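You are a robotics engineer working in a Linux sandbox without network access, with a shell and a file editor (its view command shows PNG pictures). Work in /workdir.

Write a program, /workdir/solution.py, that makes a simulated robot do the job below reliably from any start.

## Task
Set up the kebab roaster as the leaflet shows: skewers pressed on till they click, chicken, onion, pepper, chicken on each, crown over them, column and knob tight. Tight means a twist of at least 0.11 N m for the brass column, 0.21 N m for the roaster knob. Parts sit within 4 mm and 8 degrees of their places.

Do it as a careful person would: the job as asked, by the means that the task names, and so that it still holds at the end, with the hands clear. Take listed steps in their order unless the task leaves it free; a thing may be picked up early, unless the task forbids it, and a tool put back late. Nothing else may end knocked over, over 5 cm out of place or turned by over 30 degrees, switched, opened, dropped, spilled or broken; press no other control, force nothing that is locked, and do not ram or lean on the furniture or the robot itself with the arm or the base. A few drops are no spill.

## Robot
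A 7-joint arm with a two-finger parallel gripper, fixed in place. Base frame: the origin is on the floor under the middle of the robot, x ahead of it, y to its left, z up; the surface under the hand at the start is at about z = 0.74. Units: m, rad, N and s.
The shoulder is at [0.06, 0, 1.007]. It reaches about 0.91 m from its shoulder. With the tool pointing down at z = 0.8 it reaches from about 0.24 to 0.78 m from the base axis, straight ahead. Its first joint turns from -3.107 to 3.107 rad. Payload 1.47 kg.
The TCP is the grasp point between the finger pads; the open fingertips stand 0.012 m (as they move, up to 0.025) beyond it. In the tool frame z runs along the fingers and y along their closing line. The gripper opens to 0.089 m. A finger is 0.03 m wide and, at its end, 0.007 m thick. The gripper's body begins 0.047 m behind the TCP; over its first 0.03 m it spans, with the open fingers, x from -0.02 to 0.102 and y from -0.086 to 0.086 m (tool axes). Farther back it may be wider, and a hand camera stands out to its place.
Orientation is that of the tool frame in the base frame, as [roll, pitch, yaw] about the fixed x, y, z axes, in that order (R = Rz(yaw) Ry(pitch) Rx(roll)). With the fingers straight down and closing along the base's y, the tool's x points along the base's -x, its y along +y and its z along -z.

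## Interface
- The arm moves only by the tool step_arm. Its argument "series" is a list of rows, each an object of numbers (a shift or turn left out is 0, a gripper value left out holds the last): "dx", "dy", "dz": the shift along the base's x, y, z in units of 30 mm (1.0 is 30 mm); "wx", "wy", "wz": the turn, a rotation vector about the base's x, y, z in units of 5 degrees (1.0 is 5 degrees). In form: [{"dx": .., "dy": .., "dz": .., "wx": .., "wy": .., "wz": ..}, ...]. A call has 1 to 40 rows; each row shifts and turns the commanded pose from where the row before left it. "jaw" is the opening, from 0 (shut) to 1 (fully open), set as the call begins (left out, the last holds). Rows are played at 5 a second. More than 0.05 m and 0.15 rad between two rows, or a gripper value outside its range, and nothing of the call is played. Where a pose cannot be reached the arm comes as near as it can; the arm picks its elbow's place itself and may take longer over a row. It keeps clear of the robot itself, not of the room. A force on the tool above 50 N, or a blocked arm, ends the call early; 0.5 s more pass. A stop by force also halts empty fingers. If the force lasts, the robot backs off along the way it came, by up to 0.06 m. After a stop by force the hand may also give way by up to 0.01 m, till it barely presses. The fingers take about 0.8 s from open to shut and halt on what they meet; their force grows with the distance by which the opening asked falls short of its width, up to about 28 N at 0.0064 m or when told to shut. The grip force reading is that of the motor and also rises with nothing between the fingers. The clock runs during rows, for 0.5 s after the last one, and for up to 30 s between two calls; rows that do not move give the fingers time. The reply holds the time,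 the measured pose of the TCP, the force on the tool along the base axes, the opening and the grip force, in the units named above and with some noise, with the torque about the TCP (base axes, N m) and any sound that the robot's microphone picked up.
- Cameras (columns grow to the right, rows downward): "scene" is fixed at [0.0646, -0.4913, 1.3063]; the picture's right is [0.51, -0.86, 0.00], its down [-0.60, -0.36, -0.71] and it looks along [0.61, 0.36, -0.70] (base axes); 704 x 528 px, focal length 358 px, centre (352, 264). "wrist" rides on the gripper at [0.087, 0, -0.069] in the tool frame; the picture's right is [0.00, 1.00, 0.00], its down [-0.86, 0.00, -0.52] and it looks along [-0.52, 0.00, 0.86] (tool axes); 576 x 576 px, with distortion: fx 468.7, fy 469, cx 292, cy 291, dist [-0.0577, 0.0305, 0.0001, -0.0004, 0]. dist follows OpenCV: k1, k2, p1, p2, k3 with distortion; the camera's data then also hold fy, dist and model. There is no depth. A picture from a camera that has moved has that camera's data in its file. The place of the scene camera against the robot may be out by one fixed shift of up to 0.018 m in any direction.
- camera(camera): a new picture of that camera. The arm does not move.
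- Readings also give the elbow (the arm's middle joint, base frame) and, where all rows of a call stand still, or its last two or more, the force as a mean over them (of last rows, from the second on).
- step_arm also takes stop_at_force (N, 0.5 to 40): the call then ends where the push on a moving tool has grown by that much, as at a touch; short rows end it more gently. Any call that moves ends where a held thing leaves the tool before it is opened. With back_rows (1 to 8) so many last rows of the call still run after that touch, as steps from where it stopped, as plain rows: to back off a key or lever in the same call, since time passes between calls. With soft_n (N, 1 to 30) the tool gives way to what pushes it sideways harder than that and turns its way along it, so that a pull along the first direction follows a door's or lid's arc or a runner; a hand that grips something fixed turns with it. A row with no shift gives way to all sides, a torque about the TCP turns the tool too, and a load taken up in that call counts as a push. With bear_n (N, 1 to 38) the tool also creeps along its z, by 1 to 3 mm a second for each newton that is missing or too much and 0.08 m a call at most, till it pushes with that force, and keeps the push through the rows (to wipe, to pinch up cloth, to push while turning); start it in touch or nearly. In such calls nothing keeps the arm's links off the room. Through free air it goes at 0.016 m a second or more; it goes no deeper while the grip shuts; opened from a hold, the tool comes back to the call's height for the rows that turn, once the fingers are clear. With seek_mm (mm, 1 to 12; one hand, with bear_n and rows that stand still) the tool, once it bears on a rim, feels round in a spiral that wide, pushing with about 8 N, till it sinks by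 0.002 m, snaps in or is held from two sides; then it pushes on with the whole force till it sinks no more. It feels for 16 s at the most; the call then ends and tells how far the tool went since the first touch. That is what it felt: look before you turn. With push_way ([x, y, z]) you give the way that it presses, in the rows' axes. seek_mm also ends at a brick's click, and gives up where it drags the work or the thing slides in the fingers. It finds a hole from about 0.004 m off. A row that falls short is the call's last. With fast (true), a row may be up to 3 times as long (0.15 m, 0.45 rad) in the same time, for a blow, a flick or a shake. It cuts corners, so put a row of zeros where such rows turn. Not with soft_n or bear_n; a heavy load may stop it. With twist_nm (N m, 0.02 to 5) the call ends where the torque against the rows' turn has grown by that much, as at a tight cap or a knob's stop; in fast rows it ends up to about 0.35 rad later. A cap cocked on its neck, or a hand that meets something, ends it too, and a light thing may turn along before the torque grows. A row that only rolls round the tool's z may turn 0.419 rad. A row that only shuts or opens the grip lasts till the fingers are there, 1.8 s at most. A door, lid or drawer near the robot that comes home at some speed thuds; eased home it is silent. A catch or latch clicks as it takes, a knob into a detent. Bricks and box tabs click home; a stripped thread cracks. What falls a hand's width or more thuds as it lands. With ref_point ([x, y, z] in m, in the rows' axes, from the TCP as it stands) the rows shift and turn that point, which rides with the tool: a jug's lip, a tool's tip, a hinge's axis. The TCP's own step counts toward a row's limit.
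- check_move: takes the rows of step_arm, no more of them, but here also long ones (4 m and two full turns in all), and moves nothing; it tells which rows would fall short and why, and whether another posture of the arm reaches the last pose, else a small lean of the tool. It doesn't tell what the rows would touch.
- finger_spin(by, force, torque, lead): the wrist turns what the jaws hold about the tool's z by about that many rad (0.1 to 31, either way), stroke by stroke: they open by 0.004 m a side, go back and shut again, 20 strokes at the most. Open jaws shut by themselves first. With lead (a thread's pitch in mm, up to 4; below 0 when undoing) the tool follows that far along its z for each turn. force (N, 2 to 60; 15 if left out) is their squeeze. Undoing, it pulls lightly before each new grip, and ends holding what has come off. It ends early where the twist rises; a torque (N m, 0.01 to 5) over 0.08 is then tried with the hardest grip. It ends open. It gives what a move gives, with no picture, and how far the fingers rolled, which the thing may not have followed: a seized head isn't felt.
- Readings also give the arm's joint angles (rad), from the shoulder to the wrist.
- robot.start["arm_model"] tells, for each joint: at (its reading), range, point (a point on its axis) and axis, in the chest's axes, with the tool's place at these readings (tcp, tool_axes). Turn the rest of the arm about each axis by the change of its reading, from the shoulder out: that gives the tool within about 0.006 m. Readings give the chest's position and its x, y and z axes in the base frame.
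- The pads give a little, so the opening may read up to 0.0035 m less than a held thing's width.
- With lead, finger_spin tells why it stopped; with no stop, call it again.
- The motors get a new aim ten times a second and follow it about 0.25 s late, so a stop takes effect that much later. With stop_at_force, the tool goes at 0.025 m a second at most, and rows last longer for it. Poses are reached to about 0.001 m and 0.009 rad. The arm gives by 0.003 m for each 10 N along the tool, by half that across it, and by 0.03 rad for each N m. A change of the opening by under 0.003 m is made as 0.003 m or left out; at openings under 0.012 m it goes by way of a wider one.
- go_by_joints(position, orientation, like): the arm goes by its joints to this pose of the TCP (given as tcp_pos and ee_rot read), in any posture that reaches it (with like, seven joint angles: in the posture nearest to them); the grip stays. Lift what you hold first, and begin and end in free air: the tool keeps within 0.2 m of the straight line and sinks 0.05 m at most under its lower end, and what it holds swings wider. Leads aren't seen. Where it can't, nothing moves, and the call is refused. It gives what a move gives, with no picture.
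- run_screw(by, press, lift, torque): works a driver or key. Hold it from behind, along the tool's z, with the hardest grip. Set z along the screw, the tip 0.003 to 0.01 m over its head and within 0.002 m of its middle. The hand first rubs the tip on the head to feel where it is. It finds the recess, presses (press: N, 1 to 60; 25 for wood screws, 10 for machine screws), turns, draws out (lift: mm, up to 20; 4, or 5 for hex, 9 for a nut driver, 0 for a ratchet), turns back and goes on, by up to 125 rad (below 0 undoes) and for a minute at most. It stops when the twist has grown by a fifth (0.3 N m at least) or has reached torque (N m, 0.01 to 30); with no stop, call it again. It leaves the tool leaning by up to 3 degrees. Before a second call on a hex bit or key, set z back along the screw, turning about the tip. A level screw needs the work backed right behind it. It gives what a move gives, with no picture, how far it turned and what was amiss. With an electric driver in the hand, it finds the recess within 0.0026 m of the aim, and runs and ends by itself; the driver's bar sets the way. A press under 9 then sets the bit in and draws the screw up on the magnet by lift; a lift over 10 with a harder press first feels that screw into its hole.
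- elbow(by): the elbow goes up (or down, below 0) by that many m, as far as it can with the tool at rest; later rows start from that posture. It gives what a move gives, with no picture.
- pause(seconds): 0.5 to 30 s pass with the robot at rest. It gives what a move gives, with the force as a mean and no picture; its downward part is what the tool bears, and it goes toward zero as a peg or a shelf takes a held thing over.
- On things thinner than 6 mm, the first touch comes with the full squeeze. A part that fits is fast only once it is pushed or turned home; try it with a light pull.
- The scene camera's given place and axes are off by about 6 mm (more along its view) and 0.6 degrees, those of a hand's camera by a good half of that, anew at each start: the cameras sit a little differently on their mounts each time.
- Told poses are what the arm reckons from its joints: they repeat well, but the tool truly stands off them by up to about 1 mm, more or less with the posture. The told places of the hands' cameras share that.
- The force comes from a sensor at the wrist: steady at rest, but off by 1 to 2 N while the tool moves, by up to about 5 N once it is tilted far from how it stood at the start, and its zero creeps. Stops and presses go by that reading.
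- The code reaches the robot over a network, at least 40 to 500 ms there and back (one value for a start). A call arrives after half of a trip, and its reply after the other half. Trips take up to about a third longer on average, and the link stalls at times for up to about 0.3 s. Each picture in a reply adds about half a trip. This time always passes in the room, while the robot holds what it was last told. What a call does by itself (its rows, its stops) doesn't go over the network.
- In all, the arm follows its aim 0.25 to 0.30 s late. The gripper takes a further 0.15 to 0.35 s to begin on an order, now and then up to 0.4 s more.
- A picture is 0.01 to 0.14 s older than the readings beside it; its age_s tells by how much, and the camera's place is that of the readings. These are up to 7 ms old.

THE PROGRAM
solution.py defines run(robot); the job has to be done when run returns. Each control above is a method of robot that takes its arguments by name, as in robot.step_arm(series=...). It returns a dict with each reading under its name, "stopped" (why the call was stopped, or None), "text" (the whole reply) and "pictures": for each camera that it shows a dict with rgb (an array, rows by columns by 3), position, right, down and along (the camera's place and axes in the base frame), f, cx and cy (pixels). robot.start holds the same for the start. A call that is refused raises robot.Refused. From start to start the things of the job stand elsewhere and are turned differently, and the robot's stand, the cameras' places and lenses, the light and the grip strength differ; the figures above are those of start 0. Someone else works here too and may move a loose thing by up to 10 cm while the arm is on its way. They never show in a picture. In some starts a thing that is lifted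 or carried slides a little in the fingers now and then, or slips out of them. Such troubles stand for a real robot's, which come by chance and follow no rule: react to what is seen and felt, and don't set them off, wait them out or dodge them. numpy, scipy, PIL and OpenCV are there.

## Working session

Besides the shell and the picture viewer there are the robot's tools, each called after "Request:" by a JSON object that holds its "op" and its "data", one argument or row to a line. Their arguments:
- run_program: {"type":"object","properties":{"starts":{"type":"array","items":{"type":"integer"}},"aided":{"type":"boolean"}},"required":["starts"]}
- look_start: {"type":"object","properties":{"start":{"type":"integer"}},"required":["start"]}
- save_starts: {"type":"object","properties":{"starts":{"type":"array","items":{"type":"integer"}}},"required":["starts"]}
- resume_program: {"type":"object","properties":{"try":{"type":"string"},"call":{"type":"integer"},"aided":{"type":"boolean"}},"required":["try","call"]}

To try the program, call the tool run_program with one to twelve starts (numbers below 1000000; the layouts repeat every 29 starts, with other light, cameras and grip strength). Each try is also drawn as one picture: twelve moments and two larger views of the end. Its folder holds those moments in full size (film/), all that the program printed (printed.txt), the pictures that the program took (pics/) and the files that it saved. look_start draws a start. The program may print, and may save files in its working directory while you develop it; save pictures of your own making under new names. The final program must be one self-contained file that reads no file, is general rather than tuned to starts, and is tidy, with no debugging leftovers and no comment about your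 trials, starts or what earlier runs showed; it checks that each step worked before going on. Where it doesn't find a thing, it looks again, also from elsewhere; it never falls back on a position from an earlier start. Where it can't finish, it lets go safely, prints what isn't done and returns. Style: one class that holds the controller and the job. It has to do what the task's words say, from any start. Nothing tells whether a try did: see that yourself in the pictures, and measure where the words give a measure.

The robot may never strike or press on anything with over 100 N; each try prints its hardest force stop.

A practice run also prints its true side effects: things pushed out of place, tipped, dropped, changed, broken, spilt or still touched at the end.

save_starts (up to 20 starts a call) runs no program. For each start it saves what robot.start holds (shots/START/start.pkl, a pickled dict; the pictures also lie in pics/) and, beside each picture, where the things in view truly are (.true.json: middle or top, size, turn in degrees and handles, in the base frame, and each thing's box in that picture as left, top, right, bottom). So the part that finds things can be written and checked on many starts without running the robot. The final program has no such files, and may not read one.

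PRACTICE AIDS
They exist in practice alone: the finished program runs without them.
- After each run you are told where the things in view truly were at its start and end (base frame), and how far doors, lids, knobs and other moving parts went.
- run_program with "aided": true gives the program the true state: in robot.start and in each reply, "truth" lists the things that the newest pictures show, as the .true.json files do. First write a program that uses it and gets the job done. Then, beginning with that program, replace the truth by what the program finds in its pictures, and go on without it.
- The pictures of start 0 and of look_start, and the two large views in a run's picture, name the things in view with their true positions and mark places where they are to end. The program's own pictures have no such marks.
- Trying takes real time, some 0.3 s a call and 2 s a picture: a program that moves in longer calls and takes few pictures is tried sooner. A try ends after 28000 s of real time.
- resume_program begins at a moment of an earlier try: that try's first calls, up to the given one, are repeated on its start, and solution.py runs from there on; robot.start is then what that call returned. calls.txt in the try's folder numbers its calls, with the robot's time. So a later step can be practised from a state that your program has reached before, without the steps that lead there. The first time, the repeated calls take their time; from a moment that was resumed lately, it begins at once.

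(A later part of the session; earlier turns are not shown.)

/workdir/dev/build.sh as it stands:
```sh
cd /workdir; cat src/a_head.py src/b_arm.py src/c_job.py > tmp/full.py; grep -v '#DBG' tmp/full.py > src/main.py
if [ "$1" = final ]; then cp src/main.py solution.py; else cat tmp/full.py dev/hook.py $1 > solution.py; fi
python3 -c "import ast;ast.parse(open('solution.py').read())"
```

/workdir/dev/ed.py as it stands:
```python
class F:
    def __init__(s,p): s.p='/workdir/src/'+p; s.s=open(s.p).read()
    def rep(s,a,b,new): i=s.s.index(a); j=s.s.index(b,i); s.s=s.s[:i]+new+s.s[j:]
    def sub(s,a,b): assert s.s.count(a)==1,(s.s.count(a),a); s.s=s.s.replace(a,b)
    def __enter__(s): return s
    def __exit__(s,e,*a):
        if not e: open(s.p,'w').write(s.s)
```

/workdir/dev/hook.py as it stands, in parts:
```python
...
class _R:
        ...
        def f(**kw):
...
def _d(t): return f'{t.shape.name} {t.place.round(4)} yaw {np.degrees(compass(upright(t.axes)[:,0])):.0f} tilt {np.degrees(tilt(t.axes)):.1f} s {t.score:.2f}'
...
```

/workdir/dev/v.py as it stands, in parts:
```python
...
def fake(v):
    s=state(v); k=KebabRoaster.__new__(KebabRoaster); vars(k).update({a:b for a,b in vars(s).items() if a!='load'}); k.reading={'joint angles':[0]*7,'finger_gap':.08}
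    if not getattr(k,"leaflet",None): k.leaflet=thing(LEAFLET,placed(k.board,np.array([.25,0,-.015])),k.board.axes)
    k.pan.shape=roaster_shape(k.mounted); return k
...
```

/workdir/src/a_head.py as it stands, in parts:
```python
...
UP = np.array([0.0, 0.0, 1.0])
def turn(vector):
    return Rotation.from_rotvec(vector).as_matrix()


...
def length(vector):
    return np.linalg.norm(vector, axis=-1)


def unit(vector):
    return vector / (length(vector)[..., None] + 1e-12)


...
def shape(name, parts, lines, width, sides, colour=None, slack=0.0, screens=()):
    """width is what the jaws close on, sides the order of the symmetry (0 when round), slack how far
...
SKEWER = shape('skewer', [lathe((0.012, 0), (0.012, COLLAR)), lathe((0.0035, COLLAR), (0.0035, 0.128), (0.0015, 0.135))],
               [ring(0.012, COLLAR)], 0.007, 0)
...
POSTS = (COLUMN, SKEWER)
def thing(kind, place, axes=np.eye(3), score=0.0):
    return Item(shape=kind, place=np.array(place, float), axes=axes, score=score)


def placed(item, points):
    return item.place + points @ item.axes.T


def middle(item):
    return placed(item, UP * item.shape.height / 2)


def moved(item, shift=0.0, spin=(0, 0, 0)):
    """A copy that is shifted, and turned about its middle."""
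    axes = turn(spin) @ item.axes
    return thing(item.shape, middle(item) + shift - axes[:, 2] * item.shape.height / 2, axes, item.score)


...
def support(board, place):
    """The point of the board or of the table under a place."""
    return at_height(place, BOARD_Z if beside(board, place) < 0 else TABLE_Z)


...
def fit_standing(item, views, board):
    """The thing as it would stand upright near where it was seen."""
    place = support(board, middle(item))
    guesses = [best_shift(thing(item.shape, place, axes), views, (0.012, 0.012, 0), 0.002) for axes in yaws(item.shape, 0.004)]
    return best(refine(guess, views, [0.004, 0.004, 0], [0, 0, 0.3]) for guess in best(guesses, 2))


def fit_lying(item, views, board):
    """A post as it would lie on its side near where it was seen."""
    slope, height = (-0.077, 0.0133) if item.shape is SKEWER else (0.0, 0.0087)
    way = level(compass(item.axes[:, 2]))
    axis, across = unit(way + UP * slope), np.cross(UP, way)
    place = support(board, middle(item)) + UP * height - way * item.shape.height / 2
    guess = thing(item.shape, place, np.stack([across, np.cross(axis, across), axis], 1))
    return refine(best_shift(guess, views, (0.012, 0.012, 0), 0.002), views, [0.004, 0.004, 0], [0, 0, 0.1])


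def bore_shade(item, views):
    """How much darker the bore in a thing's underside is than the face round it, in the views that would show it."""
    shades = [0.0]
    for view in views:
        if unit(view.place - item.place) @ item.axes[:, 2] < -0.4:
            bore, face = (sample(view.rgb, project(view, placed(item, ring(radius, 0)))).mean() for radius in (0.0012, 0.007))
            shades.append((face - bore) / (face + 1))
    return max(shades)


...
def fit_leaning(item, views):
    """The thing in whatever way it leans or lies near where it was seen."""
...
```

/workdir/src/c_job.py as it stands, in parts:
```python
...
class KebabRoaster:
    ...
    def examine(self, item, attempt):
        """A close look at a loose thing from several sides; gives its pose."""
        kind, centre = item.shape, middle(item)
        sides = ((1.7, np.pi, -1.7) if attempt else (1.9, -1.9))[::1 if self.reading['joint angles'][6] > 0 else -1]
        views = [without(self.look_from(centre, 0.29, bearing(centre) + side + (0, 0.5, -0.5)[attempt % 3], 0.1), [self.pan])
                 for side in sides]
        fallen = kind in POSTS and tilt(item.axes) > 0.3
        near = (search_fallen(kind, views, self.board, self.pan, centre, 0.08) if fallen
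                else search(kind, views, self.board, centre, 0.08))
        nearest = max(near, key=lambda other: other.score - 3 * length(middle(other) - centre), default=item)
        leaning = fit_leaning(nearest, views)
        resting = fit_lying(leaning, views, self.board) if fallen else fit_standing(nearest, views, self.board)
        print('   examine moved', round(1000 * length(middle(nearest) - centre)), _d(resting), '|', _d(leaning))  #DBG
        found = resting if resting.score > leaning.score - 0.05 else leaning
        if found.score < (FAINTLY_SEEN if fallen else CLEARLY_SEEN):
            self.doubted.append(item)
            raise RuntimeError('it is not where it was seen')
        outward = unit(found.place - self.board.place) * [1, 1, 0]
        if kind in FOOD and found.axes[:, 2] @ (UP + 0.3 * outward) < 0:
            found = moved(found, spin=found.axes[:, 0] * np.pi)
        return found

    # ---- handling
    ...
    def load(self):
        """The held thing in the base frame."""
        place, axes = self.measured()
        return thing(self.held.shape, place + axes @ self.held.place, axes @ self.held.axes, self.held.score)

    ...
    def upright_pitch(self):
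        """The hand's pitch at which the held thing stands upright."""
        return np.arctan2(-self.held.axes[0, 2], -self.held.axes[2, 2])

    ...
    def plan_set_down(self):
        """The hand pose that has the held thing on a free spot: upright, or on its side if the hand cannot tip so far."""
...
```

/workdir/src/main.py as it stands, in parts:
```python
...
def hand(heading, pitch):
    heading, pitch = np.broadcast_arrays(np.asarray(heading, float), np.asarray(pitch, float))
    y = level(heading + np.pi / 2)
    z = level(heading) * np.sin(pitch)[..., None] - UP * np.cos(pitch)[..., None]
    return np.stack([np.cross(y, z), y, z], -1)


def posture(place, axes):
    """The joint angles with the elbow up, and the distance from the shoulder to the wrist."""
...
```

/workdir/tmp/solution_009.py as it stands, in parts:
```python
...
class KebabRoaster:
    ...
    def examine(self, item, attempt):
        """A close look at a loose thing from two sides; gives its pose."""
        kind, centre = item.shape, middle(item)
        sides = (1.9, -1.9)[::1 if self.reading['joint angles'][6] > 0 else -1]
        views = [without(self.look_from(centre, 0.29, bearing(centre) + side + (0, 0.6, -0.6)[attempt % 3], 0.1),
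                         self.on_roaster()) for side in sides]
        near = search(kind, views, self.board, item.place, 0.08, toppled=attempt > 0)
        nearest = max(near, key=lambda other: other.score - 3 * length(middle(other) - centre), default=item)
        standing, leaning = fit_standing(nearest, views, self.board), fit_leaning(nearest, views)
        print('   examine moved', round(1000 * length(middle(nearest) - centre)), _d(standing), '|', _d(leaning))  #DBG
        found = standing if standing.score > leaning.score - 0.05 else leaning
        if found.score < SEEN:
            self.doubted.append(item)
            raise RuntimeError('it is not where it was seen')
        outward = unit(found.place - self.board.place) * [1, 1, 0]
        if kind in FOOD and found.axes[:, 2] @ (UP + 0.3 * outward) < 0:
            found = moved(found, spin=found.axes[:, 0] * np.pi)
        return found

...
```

View /workdir/tmp/a.png

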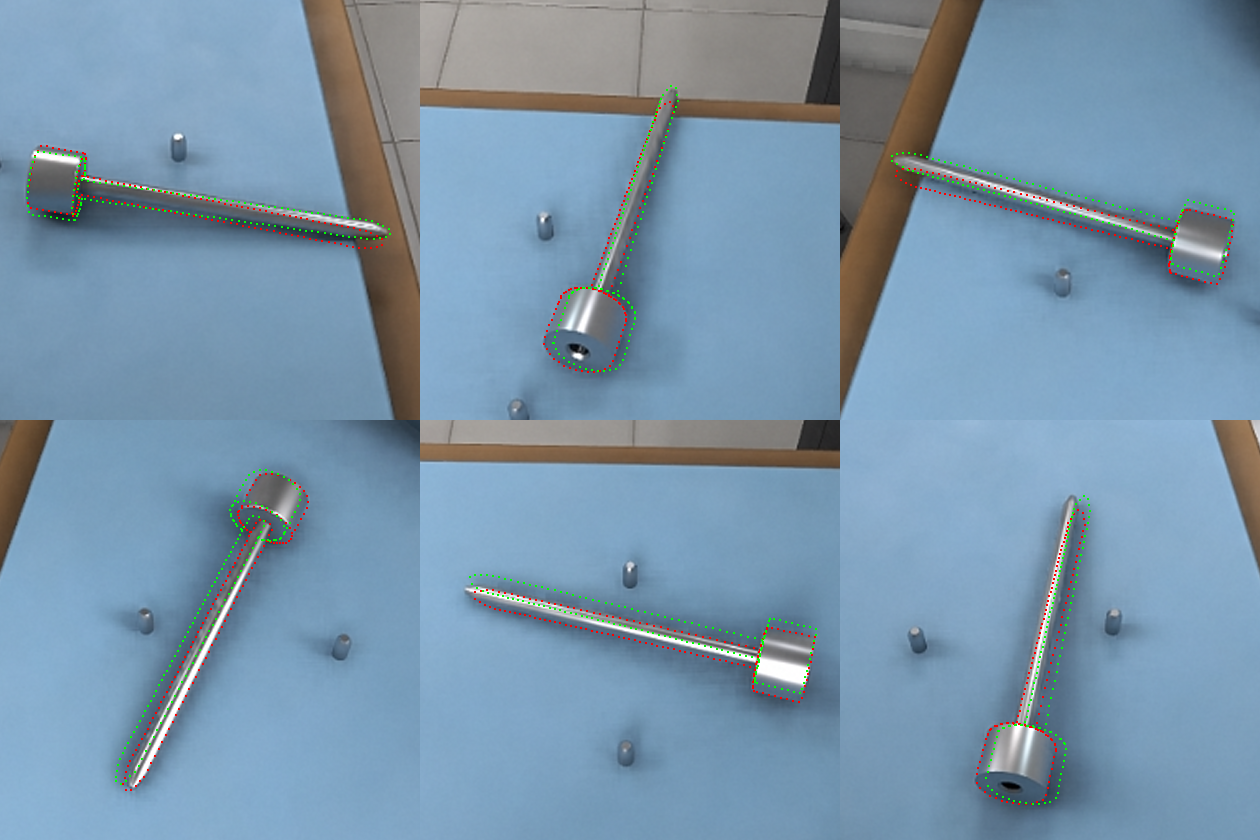

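```bash
cd /workdir/dev && cat > e.py <<'EOF'
from ed import F
with F('a_head.py') as f:
    f.rep('''def fit_lying(item, views, board):''', '''def bore_shade(item, views):''', '''def out_of_the_board(post, board):
    """A fallen post with its ends no lower than they can lie."""
    ends = placed(post, np.outer([0, post.shape.height], UP))
    lowest = support(board, middle(post))[2] + np.array([0.0133, 0.003] if post.shape is SKEWER else 0.0087)
    ends[:, 2] = np.maximum(ends[:, 2], lowest)
    return moved(post, ends.mean(0) - middle(post), np.cross(post.axes[:, 2], unit(ends[1] - ends[0])))


''')
with F('c_job.py') as f:
    f.sub('''        leaning = fit_leaning(nearest, views)
        resting = fit_lying(leaning, views, self.board) if fallen else fit_standing(nearest, views, self.board)
        print('   examine moved', round(1000 * length(middle(nearest) - centre)), _d(resting), '|', _d(leaning))  #DBG
        found = resting if resting.score > leaning.score - 0.05 else leaning
''','''        standing, leaning = fit_standing(nearest, views, self.board), fit_leaning(nearest, views)
        print('   examine moved', round(1000 * length(middle(nearest) - centre)), _d(standing), '|', _d(leaning))  #DBG
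        found = standing if standing.score > leaning.score - 0.05 else leaning
''')
    f.sub('''            found = moved(found, spin=found.axes[:, 0] * np.pi)
        return found
''','''            found = moved(found, spin=found.axes[:, 0] * np.pi)
        return out_of_the_board(found, self.board) if kind in POSTS and abs(found.axes[2, 2]) < 0.4 else found
''')
EOF
python3 e.py && cd .. && sh dev/build.sh && cd dev && cat hook.py | head -60 && cat > t.py <<'EOF'
from v import *
import time
v=load('019_start191',[254])[0]; k=fake(v); k.pins=[np.array([.5395,.1654,.768])]; k.tried=[]; k.reading['finger_gap']=.0068
M._d=desc
for p in (-1.57,-1.3,-1.1,-0.95,-0.6,0.8,0.9,1.2):
    ax=turn([0,p,0])@np.diag([1,-1,-1.]); k.held=thing(SKEWER,UP*.012-ax[:,2]*.065,ax)
    t=time.time(); print(round(k.upright_pitch(),2),end=' ')
    try: r=k.plan_set_down(); print(round(time.time()-t,1), posture(r[0],hand(r[1],r[2]))[0].round(2))
    except RuntimeError as e: print(e)
EOF
timeout 500 python3 t.py
```

```text
import pickle as _pk, time as _t, sys as _s, traceback as _tb
np.set_printoptions(precision=4, suppress=True, linewidth=200)
class _R:
    def __init__(s, r): s.r = r; s.start = r.start; s.Refused = r.Refused; s.n = 0
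    def __getattr__(s, name):
        def f(**kw):
            s.n += 1
            who = '<'.join(x.name for x in _tb.extract_stack()[-2:-6:-1] if x.name not in ('follow', '_look', '<listcomp>', '<module>', 'w'))
            a = {k: (len(v) if k == 'series' else np.round(v, 3).tolist() if not isinstance(v, str) else v) for k, v in kw.items()}
            try: r = getattr(s.r, name)(**kw)
            except s.Refused as e: print(f'#{s.n}', name, a, 'REFUSED', e); raise
            t = '|'.join(l for l in r['text'].split('\n') if not l.startswith(('chest', 'elbow', 'joints allow', 'ee_rot')))
            for x, y in (('clock: ', 't'), ('tcp_pos: ', ''), ('ft_force: ', 'F'), ('mean force: ', 'mF'), ('wrist_torque: ', 'T'), ('finger_gap: ', 'gap'), ('gripper_force: ', 'gf'), ('joint angles: ', 'q'), (', ', ',')): t = t.replace(x, y)
            print(f'#{s.n}', who, name if name != 'step_arm' else '', ' '.join(f'{k}={v}' for k, v in a.items()), t)
            return r
        return f
def _fz(x):
    if isinstance(x, list): return [_fz(y) for y in x]
    if isinstance(x, Item): return ('T', x.shape.name, x.place, x.axes, x.score) if hasattr(x, 'shape') else None
    return x
def _d(t): return f'{t.shape.name} {t.place.round(4)} yaw {np.degrees(compass(upright(t.axes)[:,0])):.0f} tilt {np.degrees(tilt(t.axes)):.1f} s {t.score:.2f}'
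def _h(t): return f'{(1000*t.place).round(1)} {np.degrees(np.arcsin(t.axes[:2,2])).round(1)} {t.score:.2f}'
_c0 = KebabRoaster.mount_part
def w(self, kind, seat):
    print('STEP', kind.name, seat, 'real', round(_t.time() - _T0)); return _c0(self, kind, seat)
KebabRoaster.mount_part = w; _T0 = _t.time()
_l0 = KebabRoaster.look
def _look(self, *a, **k):
    v = _l0(self, *a, **k); v.n = self.robot.n
    d = {k: getattr(v, k) for k in ('told_axes', 'told_place', 'focal', 'centre', 'dist', 'n', 'board_tint')}
    d['tcp'], d['tool'] = self.measured(); d['gap'] = self.reading['finger_gap']; d['valid'] = np.packbits(v.valid > 0)
    d['mount'] = self.mount
    d['state'] = {k: _fz(x) for k, x in vars(self).items() if k not in ('robot', 'reading')}
    _pk.dump(d, open(f'v{self.robot.n:03d}.pkl', 'wb'))
    return v
KebabRoaster.look = _look
def run(robot):
    t = _t.time(); c = _t.process_time()
    try: KebabRoaster(_R(robot)).run()
    except Exception: _tb.print_exc(file=_s.stdout)
    print('real', round(_t.time() - t), 'cpu', round(_t.process_time() - c))
    print(('.' * 10 + ' ' * 290) * 10)
-1.57 0.3 [1.07 0.44 0.   2.04 0.   0.67 0.03]
-1.3 0.3 [ 0.79  1.26  0.    0.83  0.88  2.04 -2.38]
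-1.1 0.3 [ 0.03  1.13  0.    0.97  0.91  1.71 -2.27]
-0.95 0.2 [ 0.69  1.07  0.    0.99 -0.79  1.65  2.26]
-0.6 0.2 [ 0.8   0.31  0.    2.13  0.78  0.92 -2.2 ]
0.8 0.3 [ 1.04  1.    0.    0.99 -0.01  1.95 -0.01]
0.9 0.2 [ 1.37  0.55  0.    1.83 -0.75  1.34 -0.68]
1.2 0.2 [ 0.95  0.51  0.    1.91  0.47  0.88 -2.18]
```

```bash
cd /workdir && sh dev/build.sh && python3 -c "import ast;ast.parse(open('solution.py').read())" && grep -c "_P = " solution.py; rm -rf runs/018_* runs/016_*/pics runs/016_*/*.pkl; df -h /workdir | tail -1
```

```text
0
/dev/vda        252G  4.3G   77G   6% /
```

Request:
{"op": "run_program", "data": {
  "starts": [209,216,219,220,221,223,226,227,228,229,230,231]
}}

```text
start 209: the program ran to its end; ended at 1296 s after 486 calls; force stops 0; side effects: none; picture: runs/020_start209/film.png
truly, at the start (base frame, m): roaster pan middle [0.491, 0.378, 0.766], turned -45.0 degrees; chicken chunk middle [0.271, 0.351, 0.765], turned -29.0 degrees; onion round middle [0.515, 0.583, 0.76], turned -105.0 degrees; green pepper chunk middle [0.428, 0.605, 0.759], turned -45.0 degrees; chicken chunk middle [0.328, 0.505, 0.765], turned -49.0 degrees; chicken chunk middle [0.391, 0.548, 0.765], turned -108.0 degrees; onion round middle [0.091, 0.515, 0.76], turned -80.0 degrees; green pepper chunk middle [0.373, 0.66, 0.759], turned -45.0 degrees; chicken chunk middle [0.148, 0.588, 0.765], turned -39.0 degrees; chicken chunk middle [0.223, 0.449, 0.765], turned -177.0 degrees; onion round middle [0.168, 0.653, 0.755], turned -138.0 degrees; green pepper chunk middle [0.317, 0.715, 0.759], turned -45.0 degrees; chicken chunk middle [0.249, 0.668, 0.765], turned 35.0 degrees; three-armed crown middle [0.739, 0.044, 0.759],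 turned 10.0 degrees; upright skewer middle [0.548, 0.145, 0.821], turned -45.0 degrees; upright skewer middle [0.601, 0.198, 0.821], turned -45.0 degrees
truly, at the end (base frame, m): roaster pan middle [0.492, 0.377, 0.766], turned -45.0 degrees; chicken chunk middle [0.509, 0.314, 0.834], turned -158.0 degrees; onion round middle [0.538, 0.424, 0.806], turned -144.0 degrees; green pepper chunk middle [0.429, 0.395, 0.818], turned 153.0 degrees; chicken chunk middle [0.539, 0.423, 0.788], turned -142.0 degrees; chicken chunk middle [0.538, 0.422, 0.834], turned 127.0 degrees; onion round middle [0.429, 0.394, 0.806], turned 59.0 degrees; green pepper chunk middle [0.538, 0.423, 0.818], turned -50.0 degrees; chicken chunk middle [0.43, 0.394, 0.834], turned 71.0 degrees; chicken chunk middle [0.508, 0.314, 0.788], turned 100.0 degrees; onion round middle [0.508, 0.314, 0.806], turned 8.0 degrees; green pepper chunk middle [0.507, 0.314, 0.818], turned -170.0 degrees; chicken chunk middle [0.43, 0.394, 0.788], turned 161.0 degrees; three-armed crown middle [0.476, 0.381, 0.881], turned 75.0 degrees; upright skewer middle [0.429, 0.395, 0.827], turned 156.0 degrees; upright skewer middle [0.538, 0.423, 0.827], turned 39.0 degrees
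                                                                                                   ..........                                                                                                                                                                                                                                                                                                  ..........                                                                                                                                                                                                                                                                                                  ..........                                                                                                                                                                                                                                                                                                  ..........                                                                                                                                                                                                                                                                                                  ..........                                                                                                                                                                                                                                                                                                  ..........                                                                                                                                                                                                                                                                                                  ..........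                                                                                                                                                                                                                                                                                                  ..........

start 216: the program ran to its end; ended at 1346 s after 499 calls; force stops 0; side effects: none; picture: runs/020_start216/film.png
truly, at the start (base frame, m): roaster pan middle [0.513, 0.348, 0.766], turned -45.0 degrees; chicken chunk middle [0.284, 0.339, 0.765], turned -135.0 degrees; onion round middle [0.678, 0.404, 0.76], turned -59.0 degrees; green pepper chunk middle [0.448, 0.574, 0.759], turned -45.0 degrees; chicken chunk middle [0.266, 0.481, 0.765], turned 137.0 degrees; chicken chunk middle [0.227, 0.376, 0.765], turned 128.0 degrees; onion round middle [0.332, 0.56, 0.76], turned 20.0 degrees; green pepper chunk middle [0.393, 0.628, 0.759], turned -45.0 degrees; chicken chunk middle [0.241, 0.56, 0.765], turned -30.0 degrees; chicken chunk middle [0.128, 0.56, 0.759], turned 26.0 degrees; onion round middle [0.281, 0.626, 0.76], turned -45.0 degrees; green pepper chunk middle [0.337, 0.683, 0.759], turned -45.0 degrees; chicken chunk middle [0.136, 0.46, 0.765], turned -149.0 degrees; three-armed crown middle [0.775, 0.102, 0.759], turned 51.0 degrees; upright skewer middle [0.571, 0.115, 0.821], turned -45.0 degrees; upright skewer middle [0.624, 0.168, 0.821], turned -45.0 degrees
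truly, at the end (base frame, m): roaster pan middle [0.513, 0.348, 0.766], turned -45.0 degrees; chicken chunk middle [0.56, 0.393, 0.834], turned 140.0 degrees; onion round middle [0.53, 0.286, 0.806], turned -154.0 degrees; green pepper chunk middle [0.45, 0.364, 0.818], turned 164.0 degrees; chicken chunk middle [0.559, 0.394, 0.788], turned 40.0 degrees; chicken chunk middle [0.53, 0.286, 0.788], turned 99.0 degrees; onion round middle [0.559, 0.395, 0.806], turned -56.0 degrees; green pepper chunk middle [0.56, 0.393, 0.818], turned -130.0 degrees; chicken chunk middle [0.45, 0.365, 0.788], turned 77.0 degrees; chicken chunk middle [0.531, 0.285, 0.834], turned 171.0 degrees; onion round middle [0.451, 0.364, 0.806], turned 120.0 degrees; green pepper chunk middle [0.53, 0.286, 0.818], turned -170.0 degrees; chicken chunk middle [0.451, 0.365, 0.834], turned -17.0 degrees; three-armed crown middle [0.497, 0.352, 0.881], turned 76.0 degrees; upright skewer middle [0.559, 0.394, 0.827], turned 50.0 degrees; upright skewer middle [0.45, 0.365, 0.827], turned 158.0 degrees
                                                                                                   ..........                                                                                                                                                                                                                                                                                                  ..........                                                                                                                                                                                                                                                                                                  ..........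                                                                                                                                                                                                                                                                                                  ..........                                                                                                                                                                                                                                                                                                  ..........                                                                                                                                                                                                                                                                                                  ..........                                                                                                                                                                                                                                                                                                  ..........                                                                                                                                                                                                                                                                                                  ..........

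start 219: the program ran to its end; ended at 1347 s after 516 calls; force stops 0; side effects: none; picture: runs/020_start219/film.png
truly, at the start (base frame, m): roaster pan middle [0.375, 0.268, 0.766], turned 24.0 degrees; chicken chunk middle [0.188, 0.449, 0.765], turned -3.0 degrees; onion round middle [0.052, 0.398, 0.758], turned -46.0 degrees; green pepper chunk middle [0.359, 0.531, 0.759], turned -44.0 degrees; chicken chunk middle [0.158, 0.337, 0.765], turned 129.0 degrees; chicken chunk middle [0.135, 0.415, 0.765], turned -44.0 degrees; onion round middle [0.231, 0.543, 0.76], turned -78.0 degrees; green pepper chunk middle [0.303, 0.586, 0.759], turned -44.0 degrees; chicken chunk middle [0.41, 0.575, 0.759], turned 50.0 degrees; chicken chunk middle [0.07, 0.507, 0.765], turned -169.0 degrees; onion round middle [0.16, 0.562, 0.76], turned -135.0 degrees; green pepper chunk middle [0.247, 0.64, 0.759], turned -44.0 degrees; chicken chunk middle [0.291, 0.478, 0.765], turned 122.0 degrees; three-armed crown middle [0.645, -0.049, 0.76], turned 85.0 degrees; upright skewer middle [0.483, 0.072, 0.821], turned -44.0 degrees; upright skewer middle [0.536, 0.126, 0.821], turned -44.0 degrees
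truly, at the end (base frame, m): roaster pan middle [0.376, 0.268, 0.766], turned 24.0 degrees; chicken chunk middle [0.349, 0.328, 0.788], turned -74.0 degrees; onion round middle [0.441, 0.261, 0.806], turned -141.0 degrees; green pepper chunk middle [0.338, 0.215, 0.818], turned 179.0 degrees; chicken chunk middle [0.35, 0.327, 0.834], turned 108.0 degrees; chicken chunk middle [0.44, 0.26, 0.788], turned 170.0 degrees; onion round middle [0.338, 0.214, 0.806], turned -170.0 degrees; green pepper chunk middle [0.349, 0.326, 0.818], turned -70.0 degrees; chicken chunk middle [0.441, 0.26, 0.834], turned 171.0 degrees; chicken chunk middle [0.337, 0.214, 0.834], turned 89.0 degrees; onion round middle [0.349, 0.328, 0.806], turned -176.0 degrees; green pepper chunk middle [0.44, 0.262, 0.818], turned 165.0 degrees; chicken chunk middle [0.337, 0.215, 0.788], turned -1.0 degrees; three-armed crown middle [0.367, 0.255, 0.881], turned 145.0 degrees; upright skewer middle [0.337, 0.215, 0.827], turned -91.0 degrees; upright skewer middle [0.349, 0.327, 0.827], turned 113.0 degrees
                                                                                                   ..........                                                                                                                                                                                                                                                                                                  ..........                                                                                                                                                                                                                                                                                                  ..........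                                                                                                                                                                                                                                                                                                  ..........                                                                                                                                                                                                                                                                                                  ..........                                                                                                                                                                                                                                                                                                  ..........                                                                                                                                                                                                                                                                                                  ..........                                                                                                                                                                                                                                                                                                  ..........

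start 220: the program ran to its end; ended at 1306 s after 496 calls; force stops 0; side effects: none; picture: runs/020_start220/film.png
truly, at the start (base frame, m): roaster pan middle [0.527, 0.411, 0.766], turned -37.0 degrees; chicken chunk middle [0.252, 0.598, 0.765], turned 126.0 degrees; onion round middle [0.341, 0.571, 0.76], turned -91.0 degrees; green pepper chunk middle [0.428, 0.605, 0.759], turned -45.0 degrees; chicken chunk middle [0.378, 0.231, 0.765], turned 160.0 degrees; chicken chunk middle [0.337, 0.291, 0.765], turned -103.0 degrees; onion round middle [0.211, 0.395, 0.76], turned -18.0 degrees; green pepper chunk middle [0.373, 0.66, 0.759], turned -45.0 degrees; chicken chunk middle [0.238, 0.683, 0.765], turned 34.0 degrees; chicken chunk middle [0.115, 0.516, 0.765], turned 28.0 degrees; onion round middle [0.146, 0.624, 0.757], turned -132.0 degrees; green pepper chunk middle [0.317, 0.715, 0.759], turned -45.0 degrees; chicken chunk middle [0.272, 0.332, 0.765], turned 160.0 degrees; three-armed crown middle [0.761, 0.168, 0.759], turned 23.0 degrees; upright skewer middle [0.548, 0.145, 0.821], turned -45.0 degrees; upright skewer middle [0.601, 0.198, 0.821], turned -45.0 degrees
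truly, at the end (base frame, m): roaster pan middle [0.527, 0.41, 0.766], turned -37.0 degrees; green pepper chunk middle [0.462, 0.418, 0.818], turned 170.0 degrees; chicken chunk middle [0.462, 0.417, 0.834], turned -9.0 degrees; chicken chunk middle [0.553, 0.349, 0.788], turned -159.0 degrees; onion round middle [0.463, 0.417, 0.806], turned 140.0 degrees; chicken chunk middle [0.462, 0.417, 0.788], turned -100.0 degrees; chicken chunk middle [0.552, 0.351, 0.834], turned -69.0 degrees; onion round middle [0.553, 0.349, 0.806], turned 28.0 degrees; green pepper chunk middle [0.552, 0.35, 0.818], turned -159.0 degrees; chicken chunk middle [0.567, 0.462, 0.834], turned 138.0 degrees; three-armed crown middle [0.51, 0.412, 0.881], turned 83.0 degrees; upright skewer middle [0.462, 0.418, 0.827], turned 164.0 degrees; upright skewer middle [0.552, 0.35, 0.827], turned -63.0 degrees; brass column middle [0.527, 0.41, 0.83], turned -29.0 degrees; roaster knob middle [0.527, 0.41, 0.9], turned -43.0 degrees; blue prep board middle [0.484, 0.371, 0.753], turned -45.0 degrees
                                                                                                   ..........                                                                                                                                                                                                                                                                                                  ..........                                                                                                                                                                                                                                                                                                  ..........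                                                                                                                                                                                                                                                                                                  ..........                                                                                                                                                                                                                                                                                                  ..........                                                                                                                                                                                                                                                                                                  ..........                                                                                                                                                                                                                                                                                                  ..........                                                                                                                                                                                                                                                                                                  ..........

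start 221: the program ran to its end; ended at 1367 s after 503 calls; force stops 0; side effects: none; picture: runs/020_start221/film.png
truly, at the start (base frame, m): roaster pan middle [0.462, 0.35, 0.766], turned -45.0 degrees; chicken chunk middle [0.244, 0.396, 0.765], turned 142.0 degrees; onion round middle [0.256, 0.599, 0.76], turned -164.0 degrees; green pepper chunk middle [0.398, 0.576, 0.759], turned -45.0 degrees; chicken chunk middle [0.285, 0.462, 0.765], turned -45.0 degrees; chicken chunk middle [0.289, 0.277, 0.765], turned 13.0 degrees; onion round middle [0.494, 0.537, 0.76], turned -74.0 degrees; green pepper chunk middle [0.342, 0.631, 0.759], turned -45.0 degrees; chicken chunk middle [0.17, 0.562, 0.765], turned -88.0 degrees; chicken chunk middle [0.079, 0.562, 0.759], turned -137.0 degrees; onion round middle [0.127, 0.482, 0.76], turned -41.0 degrees; green pepper chunk middle [0.287, 0.686, 0.759], turned -45.0 degrees; chicken chunk middle [0.163, 0.383, 0.765], turned -83.0 degrees; three-armed crown middle [0.704, -0.021, 0.755], turned -105.0 degrees; upright skewer middle [0.52, 0.117, 0.821], turned -45.0 degrees; upright skewer middle [0.573, 0.17, 0.821], turned -45.0 degrees
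truly, at the end (base frame, m): roaster pan middle [0.46, 0.35, 0.766], turned -45.0 degrees; chicken chunk middle [0.476, 0.287, 0.788], turned 6.0 degrees; onion round middle [0.398, 0.367, 0.806], turned -16.0 degrees; green pepper chunk middle [0.506, 0.395, 0.818], turned -130.0 degrees; chicken chunk middle [0.507, 0.395, 0.788], turned -136.0 degrees; chicken chunk middle [0.506, 0.395, 0.834], turned -37.0 degrees; onion round middle [0.506, 0.396, 0.806], turned -131.0 degrees; green pepper chunk middle [0.398, 0.367, 0.818], turned 159.0 degrees; chicken chunk middle [0.398, 0.367, 0.788], turned 61.0 degrees; chicken chunk middle [0.476, 0.286, 0.834], turned 25.0 degrees; onion round middle [0.477, 0.287, 0.806], turned -108.0 degrees; green pepper chunk middle [0.477, 0.287, 0.818], turned -163.0 degrees; chicken chunk middle [0.397, 0.366, 0.834], turned 67.0 degrees; three-armed crown middle [0.471, 0.361, 0.881], turned -44.0 degrees; upright skewer middle [0.507, 0.395, 0.827], turned 36.0 degrees; upright skewer middle [0.398, 0.367, 0.827], turned 160.0 degrees
                                                                                                   ..........                                                                                                                                                                                                                                                                                                  ..........                                                                                                                                                                                                                                                                                                  ..........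                                                                                                                                                                                                                                                                                                  ..........                                                                                                                                                                                                                                                                                                  ..........                                                                                                                                                                                                                                                                                                  ..........                                                                                                                                                                                                                                                                                                  ..........                                                                                                                                                                                                                                                                                                  ..........

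start 223: the program ran to its end; ended at 1437 s after 480 calls; force stops 0; side effects: none; picture: runs/020_start223/film.png
truly, at the start (base frame, m): roaster pan middle [0.387, 0.345, 0.766], turned -46.0 degrees; chicken chunk middle [0.35, 0.166, 0.765], turned -68.0 degrees; onion round middle [0.22, 0.255, 0.76], turned 69.0 degrees; green pepper chunk middle [0.327, 0.573, 0.759], turned -46.0 degrees; chicken chunk middle [0.465, 0.508, 0.765], turned -111.0 degrees; chicken chunk middle [0.184, 0.446, 0.765], turned -5.0 degrees; onion round middle [0.071, 0.621, 0.757], turned 152.0 degrees; green pepper chunk middle [0.272, 0.629, 0.759], turned -46.0 degrees; chicken chunk middle [0.265, 0.53, 0.765], turned -128.0 degrees; chicken chunk middle [0.186, 0.627, 0.765], turned -146.0 degrees; onion round middle [0.258, 0.729, 0.758], turned 40.0 degrees; green pepper chunk middle [0.218, 0.685, 0.759], turned -46.0 degrees; chicken chunk middle [0.036, 0.493, 0.765], turned -2.0 degrees; three-armed crown middle [0.578, -0.043, 0.759], turned -166.0 degrees; upright skewer middle [0.439, 0.111, 0.821], turned -46.0 degrees; upright skewer middle [0.493, 0.163, 0.821], turned -46.0 degrees
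truly, at the end (base frame, m): roaster pan middle [0.385, 0.344, 0.766], turned -47.0 degrees; chicken chunk middle [0.323, 0.364, 0.834], turned 71.0 degrees; onion round middle [0.432, 0.388, 0.806], turned 5.0 degrees; green pepper chunk middle [0.432, 0.388, 0.818], turned -139.0 degrees; chicken chunk middle [0.4, 0.28, 0.834], turned -171.0 degrees; chicken chunk middle [0.432, 0.387, 0.788], turned -144.0 degrees; onion round middle [0.322, 0.362, 0.806], turned 176.0 degrees; green pepper chunk middle [0.399, 0.28, 0.818], turned -170.0 degrees; chicken chunk middle [0.323, 0.363, 0.788], turned 66.0 degrees; chicken chunk middle [0.432, 0.388, 0.834], turned 130.0 degrees; onion round middle [0.4, 0.281, 0.806], turned 121.0 degrees; green pepper chunk middle [0.323, 0.363, 0.818], turned 69.0 degrees; chicken chunk middle [0.399, 0.28, 0.788], turned -79.0 degrees; three-armed crown middle [0.389, 0.328, 0.881], turned -167.0 degrees; upright skewer middle [0.433, 0.388, 0.827], turned 28.0 degrees; upright skewer middle [0.323, 0.363, 0.827], turned 148.0 degrees
                                                                                                   ..........                                                                                                                                                                                                                                                                                                  ..........                                                                                                                                                                                                                                                                                                  ..........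                                                                                                                                                                                                                                                                                                  ..........                                                                                                                                                                                                                                                                                                  ..........                                                                                                                                                                                                                                                                                                  ..........                                                                                                                                                                                                                                                                                                  ..........                                                                                                                                                                                                                                                                                                  ..........

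start 226: the program ran to its end; ended at 1314 s after 494 calls; force stops 0; side effects: none; picture: runs/020_start226/film.png
truly, at the start (base frame, m): roaster pan middle [0.52, -0.031, 0.766], turned -89.0 degrees; chicken chunk middle [0.512, 0.393, 0.758], turned -179.0 degrees; onion round middle [0.347, -0.024, 0.76], turned -30.0 degrees; green pepper chunk middle [0.633, 0.176, 0.759], turned -89.0 degrees; chicken chunk middle [0.54, 0.156, 0.765], turned -4.0 degrees; chicken chunk middle [0.402, 0.37, 0.765], turned 90.0 degrees; onion round middle [0.334, 0.17, 0.76], turned -161.0 degrees; green pepper chunk middle [0.632, 0.254, 0.759], turned -89.0 degrees; chicken chunk middle [0.453, 0.167, 0.765], turned -92.0 degrees; chicken chunk middle [0.551, 0.249, 0.765], turned 35.0 degrees; onion round middle [0.321, 0.291, 0.758], turned -105.0 degrees; green pepper chunk middle [0.631, 0.332, 0.759], turned -89.0 degrees; chicken chunk middle [0.313, 0.368, 0.759], turned -90.0 degrees; three-armed crown middle [0.485, -0.43, 0.759], turned -54.0 degrees; upright skewer middle [0.397, -0.237, 0.821], turned -89.0 degrees; upright skewer middle [0.472, -0.236, 0.821], turned -89.0 degrees
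truly, at the end (base frame, m): roaster pan middle [0.518, -0.031, 0.766], turned -90.0 degrees; chicken chunk middle [0.487, 0.026, 0.834], turned -147.0 degrees; onion round middle [0.486, 0.026, 0.806], turned 40.0 degrees; green pepper chunk middle [0.486, 0.025, 0.818], turned 120.0 degrees; chicken chunk middle [0.487, 0.026, 0.788], turned -149.0 degrees; chicken chunk middle [0.582, -0.031, 0.834], turned 3.0 degrees; onion round middle [0.583, -0.03, 0.806], turned 101.0 degrees; green pepper chunk middle [0.583, -0.03, 0.818], turned -178.0 degrees; chicken chunk middle [0.486, -0.087, 0.788], turned 148.0 degrees; chicken chunk middle [0.583, -0.032, 0.788], turned -88.0 degrees; onion round middle [0.485, -0.086, 0.806], turned 132.0 degrees; green pepper chunk middle [0.486, -0.087, 0.818], turned 150.0 degrees; chicken chunk middle [0.485, -0.086, 0.834], turned 151.0 degrees; three-armed crown middle [0.51, -0.017, 0.881], turned 31.0 degrees; upright skewer middle [0.583, -0.031, 0.827], turned 10.0 degrees; upright skewer middle [0.486, 0.026, 0.827], turned 118.0 degrees
                                                                                                   ..........                                                                                                                                                                                                                                                                                                  ..........                                                                                                                                                                                                                                                                                                  ..........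                                                                                                                                                                                                                                                                                                  ..........                                                                                                                                                                                                                                                                                                  ..........                                                                                                                                                                                                                                                                                                  ..........                                                                                                                                                                                                                                                                                                  ..........                                                                                                                                                                                                                                                                                                  ..........

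start 227: the program ran to its end; ended at 1334 s after 460 calls; force stops 0; side effects: none; picture: runs/020_start227/film.png
truly, at the start (base frame, m): roaster pan middle [0.401, 0.332, 0.766], turned -44.0 degrees; chicken chunk middle [0.239, 0.255, 0.765], turned 74.0 degrees; onion round middle [0.3, 0.681, 0.755], turned -37.0 degrees; green pepper chunk middle [0.332, 0.557, 0.759], turned -44.0 degrees; chicken chunk middle [0.222, 0.441, 0.765], turned -44.0 degrees; chicken chunk middle [0.14, 0.368, 0.765], turned 55.0 degrees; onion round middle [0.447, 0.532, 0.757], turned -43.0 degrees; green pepper chunk middle [0.276, 0.611, 0.759], turned -44.0 degrees; chicken chunk middle [-0.006, 0.517, 0.76], turned 83.0 degrees; chicken chunk middle [0.036, 0.447, 0.765], turned 49.0 degrees; onion round middle [0.17, 0.587, 0.76], turned 136.0 degrees; green pepper chunk middle [0.22, 0.665, 0.759], turned -44.0 degrees; chicken chunk middle [0.073, 0.574, 0.765], turned 87.0 degrees; three-armed crown middle [0.611, 0.061, 0.759], turned -113.0 degrees; upright skewer middle [0.462, 0.1, 0.821], turned -44.0 degrees; upright skewer middle [0.514, 0.154, 0.821], turned -44.0 degrees
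truly, at the end (base frame, m): roaster pan middle [0.401, 0.331, 0.766], turned -44.0 degrees; chicken chunk middle [0.445, 0.377, 0.834], turned -42.0 degrees; onion round middle [0.338, 0.346, 0.806], turned 81.0 degrees; green pepper chunk middle [0.338, 0.347, 0.818], turned 171.0 degrees; chicken chunk middle [0.445, 0.378, 0.788], turned -132.0 degrees; chicken chunk middle [0.338, 0.347, 0.788], turned -99.0 degrees; onion round middle [0.418, 0.269, 0.806], turned -158.0 degrees; green pepper chunk middle [0.446, 0.377, 0.818], turned -130.0 degrees; chicken chunk middle [0.419, 0.269, 0.834], turned -123.0 degrees; chicken chunk middle [0.339, 0.346, 0.834], turned 170.0 degrees; onion round middle [0.445, 0.378, 0.806], turned 46.0 degrees; green pepper chunk middle [0.418, 0.268, 0.818], turned -70.0 degrees; chicken chunk middle [0.419, 0.269, 0.788], turned 20.0 degrees; three-armed crown middle [0.412, 0.343, 0.881], turned -42.0 degrees; upright skewer middle [0.419, 0.268, 0.827], turned -75.0 degrees; upright skewer middle [0.446, 0.378, 0.827], turned 38.0 degrees
                                                                                                   ..........                                                                                                                                                                                                                                                                                                  ..........                                                                                                                                                                                                                                                                                                  ..........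                                                                                                                                                                                                                                                                                                  ..........                                                                                                                                                                                                                                                                                                  ..........                                                                                                                                                                                                                                                                                                  ..........                                                                                                                                                                                                                                                                                                  ..........                                                                                                                                                                                                                                                                                                  ..........

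start 228: the program ran to its end; ended at 1288 s after 500 calls; force stops 0; side effects: none; picture: runs/020_start228/film.png
truly, at the start (base frame, m): roaster pan middle [0.612, 0.056, 0.766], turned -98.0 degrees; chicken chunk middle [0.393, 0.281, 0.765], turned 92.0 degrees; onion round middle [0.693, 0.494, 0.755], turned -170.0 degrees; green pepper chunk middle [0.68, 0.275, 0.759], turned -90.0 degrees; chicken chunk middle [0.497, 0.272, 0.765], turned -99.0 degrees; chicken chunk middle [0.44, 0.353, 0.765], turned -90.0 degrees; onion round middle [0.744, 0.37, 0.756], turned 61.0 degrees; green pepper chunk middle [0.68, 0.353, 0.759], turned -90.0 degrees; chicken chunk middle [0.376, 0.453, 0.765], turned -164.0 degrees; chicken chunk middle [0.606, 0.412, 0.765], turned 12.0 degrees; onion round middle [0.376, 0.346, 0.76], turned -178.0 degrees; green pepper chunk middle [0.68, 0.431, 0.759], turned -90.0 degrees; chicken chunk middle [0.474, 0.448, 0.765], turned 75.0 degrees; three-armed crown middle [0.425, -0.286, 0.759], turned 146.0 degrees; upright skewer middle [0.44, -0.135, 0.821], turned -90.0 degrees; upright skewer middle [0.515, -0.135, 0.821], turned -90.0 degrees
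truly, at the end (base frame, m): roaster pan middle [0.611, 0.056, 0.766], turned -98.0 degrees; chicken chunk middle [0.587, 0.116, 0.834], turned 108.0 degrees; onion round middle [0.572, 0.005, 0.806], turned 153.0 degrees; green pepper chunk middle [0.587, 0.117, 0.818], turned -70.0 degrees; chicken chunk middle [0.676, 0.046, 0.788], turned 170.0 degrees; chicken chunk middle [0.586, 0.116, 0.788], turned 22.0 degrees; onion round middle [0.588, 0.117, 0.806], turned 2.0 degrees; green pepper chunk middle [0.675, 0.047, 0.818], turned 171.0 degrees; chicken chunk middle [0.57, 0.005, 0.834], turned 140.0 degrees; chicken chunk middle [0.675, 0.047, 0.834], turned -100.0 degrees; onion round middle [0.676, 0.047, 0.806], turned 41.0 degrees; green pepper chunk middle [0.571, 0.004, 0.818], turned 150.0 degrees; chicken chunk middle [0.571, 0.006, 0.788], turned -33.0 degrees; three-armed crown middle [0.601, 0.043, 0.881], turned 141.0 degrees; upright skewer middle [0.676, 0.047, 0.827], turned -26.0 degrees; upright skewer middle [0.587, 0.116, 0.827], turned 95.0 degrees
                                                                                                   ..........                                                                                                                                                                                                                                                                                                  ..........                                                                                                                                                                                                                                                                                                  ..........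                                                                                                                                                                                                                                                                                                  ..........                                                                                                                                                                                                                                                                                                  ..........                                                                                                                                                                                                                                                                                                  ..........                                                                                                                                                                                                                                                                                                  ..........                                                                                                                                                                                                                                                                                                  ..........

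start 229: the program ran to its end; ended at 1558 s after 606 calls; force stops 0; side effects: none; picture: runs/020_start229/film.png
truly, at the start (base frame, m): roaster pan middle [0.459, -0.144, 0.766], turned -90.0 degrees; chicken chunk middle [0.497, 0.076, 0.765], turned 176.0 degrees; onion round middle [0.301, -0.158, 0.76], turned 110.0 degrees; green pepper chunk middle [0.573, 0.061, 0.759], turned -90.0 degrees; chicken chunk middle [0.284, -0.085, 0.765], turned 76.0 degrees; chicken chunk middle [0.296, 0.038, 0.765], turned -67.0 degrees; onion round middle [0.64, 0.123, 0.755], turned 140.0 degrees; green pepper chunk middle [0.573, 0.139, 0.759], turned -90.0 degrees; chicken chunk middle [0.376, 0.157, 0.765], turned 167.0 degrees; chicken chunk middle [0.323, 0.228, 0.765], turned -66.0 degrees; onion round middle [0.614, -0.059, 0.76], turned 89.0 degrees; green pepper chunk middle [0.573, 0.217, 0.759], turned -90.0 degrees; chicken chunk middle [0.42, 0.257, 0.765], turned -18.0 degrees; three-armed crown middle [0.375, -0.534, 0.759], turned 117.0 degrees; upright skewer middle [0.335, -0.349, 0.821], turned -90.0 degrees; upright skewer middle [0.41, -0.349, 0.821], turned -90.0 degrees
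truly, at the end (base frame, m): roaster pan middle [0.46, -0.144, 0.766], turned -90.0 degrees; chicken chunk middle [0.526, -0.144, 0.788], turned 85.0 degrees; onion round middle [0.428, -0.088, 0.806], turned 8.0 degrees; green pepper chunk middle [0.427, -0.088, 0.818], turned 114.0 degrees; chicken chunk middle [0.428, -0.2, 0.788], turned 58.0 degrees; chicken chunk middle [0.427, -0.088, 0.834], turned 22.0 degrees; onion round middle [0.427, -0.201, 0.806], turned 24.0 degrees; green pepper chunk middle [0.525, -0.143, 0.818], turned -179.0 degrees; chicken chunk middle [0.427, -0.088, 0.788], turned 22.0 degrees; chicken chunk middle [0.428, -0.201, 0.834], turned 147.0 degrees; onion round middle [0.525, -0.145, 0.806], turned 37.0 degrees; green pepper chunk middle [0.428, -0.2, 0.818], turned 150.0 degrees; chicken chunk middle [0.525, -0.145, 0.834], turned 4.0 degrees; three-armed crown middle [0.476, -0.143, 0.881], turned -89.0 degrees; upright skewer middle [0.428, -0.088, 0.827], turned 127.0 degrees; upright skewer middle [0.525, -0.144, 0.827], turned 8.0 degrees
                                                                                                   ..........                                                                                                                                                                                                                                                                                                  ..........                                                                                                                                                                                                                                                                                                  ..........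                                                                                                                                                                                                                                                                                                  ..........                                                                                                                                                                                                                                                                                                  ..........                                                                                                                                                                                                                                                                                                  ..........                                                                                                                                                                                                                                                                                                  ..........                                                                                                                                                                                                                                                                                                  ..........

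start 230: the program ran to its end; ended at 1776 s after 643 calls; force stops 0; side effects: none; picture: runs/020_start230/film.png
truly, at the start (base frame, m): roaster pan middle [0.466, -0.089, 0.766], turned -91.0 degrees; chicken chunk middle [0.359, 0.299, 0.765], turned -144.0 degrees; onion round middle [0.625, -0.11, 0.76], turned 148.0 degrees; green pepper chunk middle [0.586, 0.113, 0.759], turned -91.0 degrees; chicken chunk middle [0.307, -0.029, 0.765], turned -99.0 degrees; chicken chunk middle [0.306, 0.213, 0.765], turned -141.0 degrees; onion round middle [0.464, 0.19, 0.76], turned -43.0 degrees; green pepper chunk middle [0.587, 0.191, 0.759], turned -91.0 degrees; chicken chunk middle [0.626, 0.033, 0.765], turned -161.0 degrees; chicken chunk middle [0.292, 0.337, 0.76], turned 61.0 degrees; onion round middle [0.652, 0.213, 0.756], turned -139.0 degrees; green pepper chunk middle [0.589, 0.269, 0.759], turned -91.0 degrees; chicken chunk middle [0.379, 0.111, 0.765], turned 161.0 degrees; three-armed crown middle [0.474, -0.514, 0.759], turned -162.0 degrees; upright skewer middle [0.337, -0.291, 0.821], turned -91.0 degrees; upright skewer middle [0.411, -0.293, 0.821], turned -91.0 degrees
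truly, at the end (base frame, m): roaster pan middle [0.465, -0.09, 0.766], turned -92.0 degrees; chicken chunk middle [0.529, -0.091, 0.834], turned 90.0 degrees; onion round middle [0.434, -0.032, 0.806], turned -54.0 degrees; green pepper chunk middle [0.434, -0.032, 0.818], turned 31.0 degrees; chicken chunk middle [0.432, -0.145, 0.788], turned 155.0 degrees; chicken chunk middle [0.435, -0.033, 0.834], turned 31.0 degrees; onion round middle [0.53, -0.092, 0.806], turned -124.0 degrees; green pepper chunk middle [0.53, -0.092, 0.818], turned -179.0 degrees; chicken chunk middle [0.434, -0.032, 0.788], turned 26.0 degrees; chicken chunk middle [0.431, -0.145, 0.834], turned -136.0 degrees; onion round middle [0.431, -0.146, 0.806], turned 96.0 degrees; green pepper chunk middle [0.432, -0.145, 0.818], turned 152.0 degrees; chicken chunk middle [0.53, -0.091, 0.788], turned 68.0 degrees; three-armed crown middle [0.481, -0.09, 0.881], turned -91.0 degrees; upright skewer middle [0.53, -0.091, 0.827], turned -5.0 degrees; upright skewer middle [0.431, -0.145, 0.827], turned 100.0 degrees
                                                                                                   ..........                                                                                                                                                                                                                                                                                                  ..........                                                                                                                                                                                                                                                                                                  ..........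                                                                                                                                                                                                                                                                                                  ..........                                                                                                                                                                                                                                                                                                  ..........                                                                                                                                                                                                                                                                                                  ..........                                                                                                                                                                                                                                                                                                  ..........                                                                                                                                                                                                                                                                                                  ..........

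start 231: the program ran to its end; ended at 1300 s after 462 calls; force stops 0; side effects: none; picture: runs/020_start231/film.png
truly, at the start (base frame, m): roaster pan middle [0.35, 0.381, 0.766], turned -45.0 degrees; chicken chunk middle [0.125, 0.413, 0.765], turned 47.0 degrees; onion round middle [0.05, 0.686, 0.754], turned 136.0 degrees; green pepper chunk middle [0.284, 0.607, 0.759], turned -45.0 degrees; chicken chunk middle [0.287, 0.215, 0.765], turned -87.0 degrees; chicken chunk middle [0.15, 0.32, 0.765], turned 56.0 degrees; onion round middle [0.075, 0.502, 0.76], turned 172.0 degrees; green pepper chunk middle [0.228, 0.662, 0.759], turned -45.0 degrees; chicken chunk middle [-0.016, 0.612, 0.759], turned -123.0 degrees; chicken chunk middle [-0.044, 0.544, 0.765], turned -109.0 degrees; onion round middle [0.155, 0.613, 0.76], turned 136.0 degrees; green pepper chunk middle [0.173, 0.717, 0.759], turned -45.0 degrees; chicken chunk middle [0.145, 0.537, 0.765], turned 179.0 degrees; three-armed crown middle [0.621, 0.038, 0.754], turned -168.0 degrees; upright skewer middle [0.408, 0.149, 0.821], turned -45.0 degrees; upright skewer middle [0.461, 0.202, 0.821], turned -45.0 degrees
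truly, at the end (base frame, m): roaster pan middle [0.349, 0.382, 0.766], turned -45.0 degrees; chicken chunk middle [0.395, 0.427, 0.788], turned -39.0 degrees; onion round middle [0.367, 0.319, 0.806], turned -71.0 degrees; green pepper chunk middle [0.286, 0.397, 0.818], turned 71.0 degrees; chicken chunk middle [0.367, 0.319, 0.788], turned -159.0 degrees; chicken chunk middle [0.395, 0.428, 0.834], turned -39.0 degrees; onion round middle [0.286, 0.399, 0.806], turned -45.0 degrees; green pepper chunk middle [0.395, 0.429, 0.818], turned -130.0 degrees; chicken chunk middle [0.366, 0.319, 0.834], turned 46.0 degrees; chicken chunk middle [0.287, 0.398, 0.834], turned 70.0 degrees; onion round middle [0.395, 0.429, 0.806], turned 54.0 degrees; green pepper chunk middle [0.366, 0.32, 0.818], turned -161.0 degrees; chicken chunk middle [0.286, 0.399, 0.788], turned -15.0 degrees; three-armed crown middle [0.354, 0.366, 0.881], turned -163.0 degrees; upright skewer middle [0.395, 0.428, 0.827], turned 34.0 degrees; upright skewer middle [0.286, 0.398, 0.827], turned 31.0 degrees
                                                                                                   ..........                                                                                                                                                                                                                                                                                                  ..........                                                                                                                                                                                                                                                                                                  ..........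                                                                                                                                                                                                                                                                                                  ..........                                                                                                                                                                                                                                                                                                  ..........                                                                                                                                                                                                                                                                                                  ..........                                                                                                                                                                                                                                                                                                  ..........                                                                                                                                                                                                                                                                                                  ..........
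```

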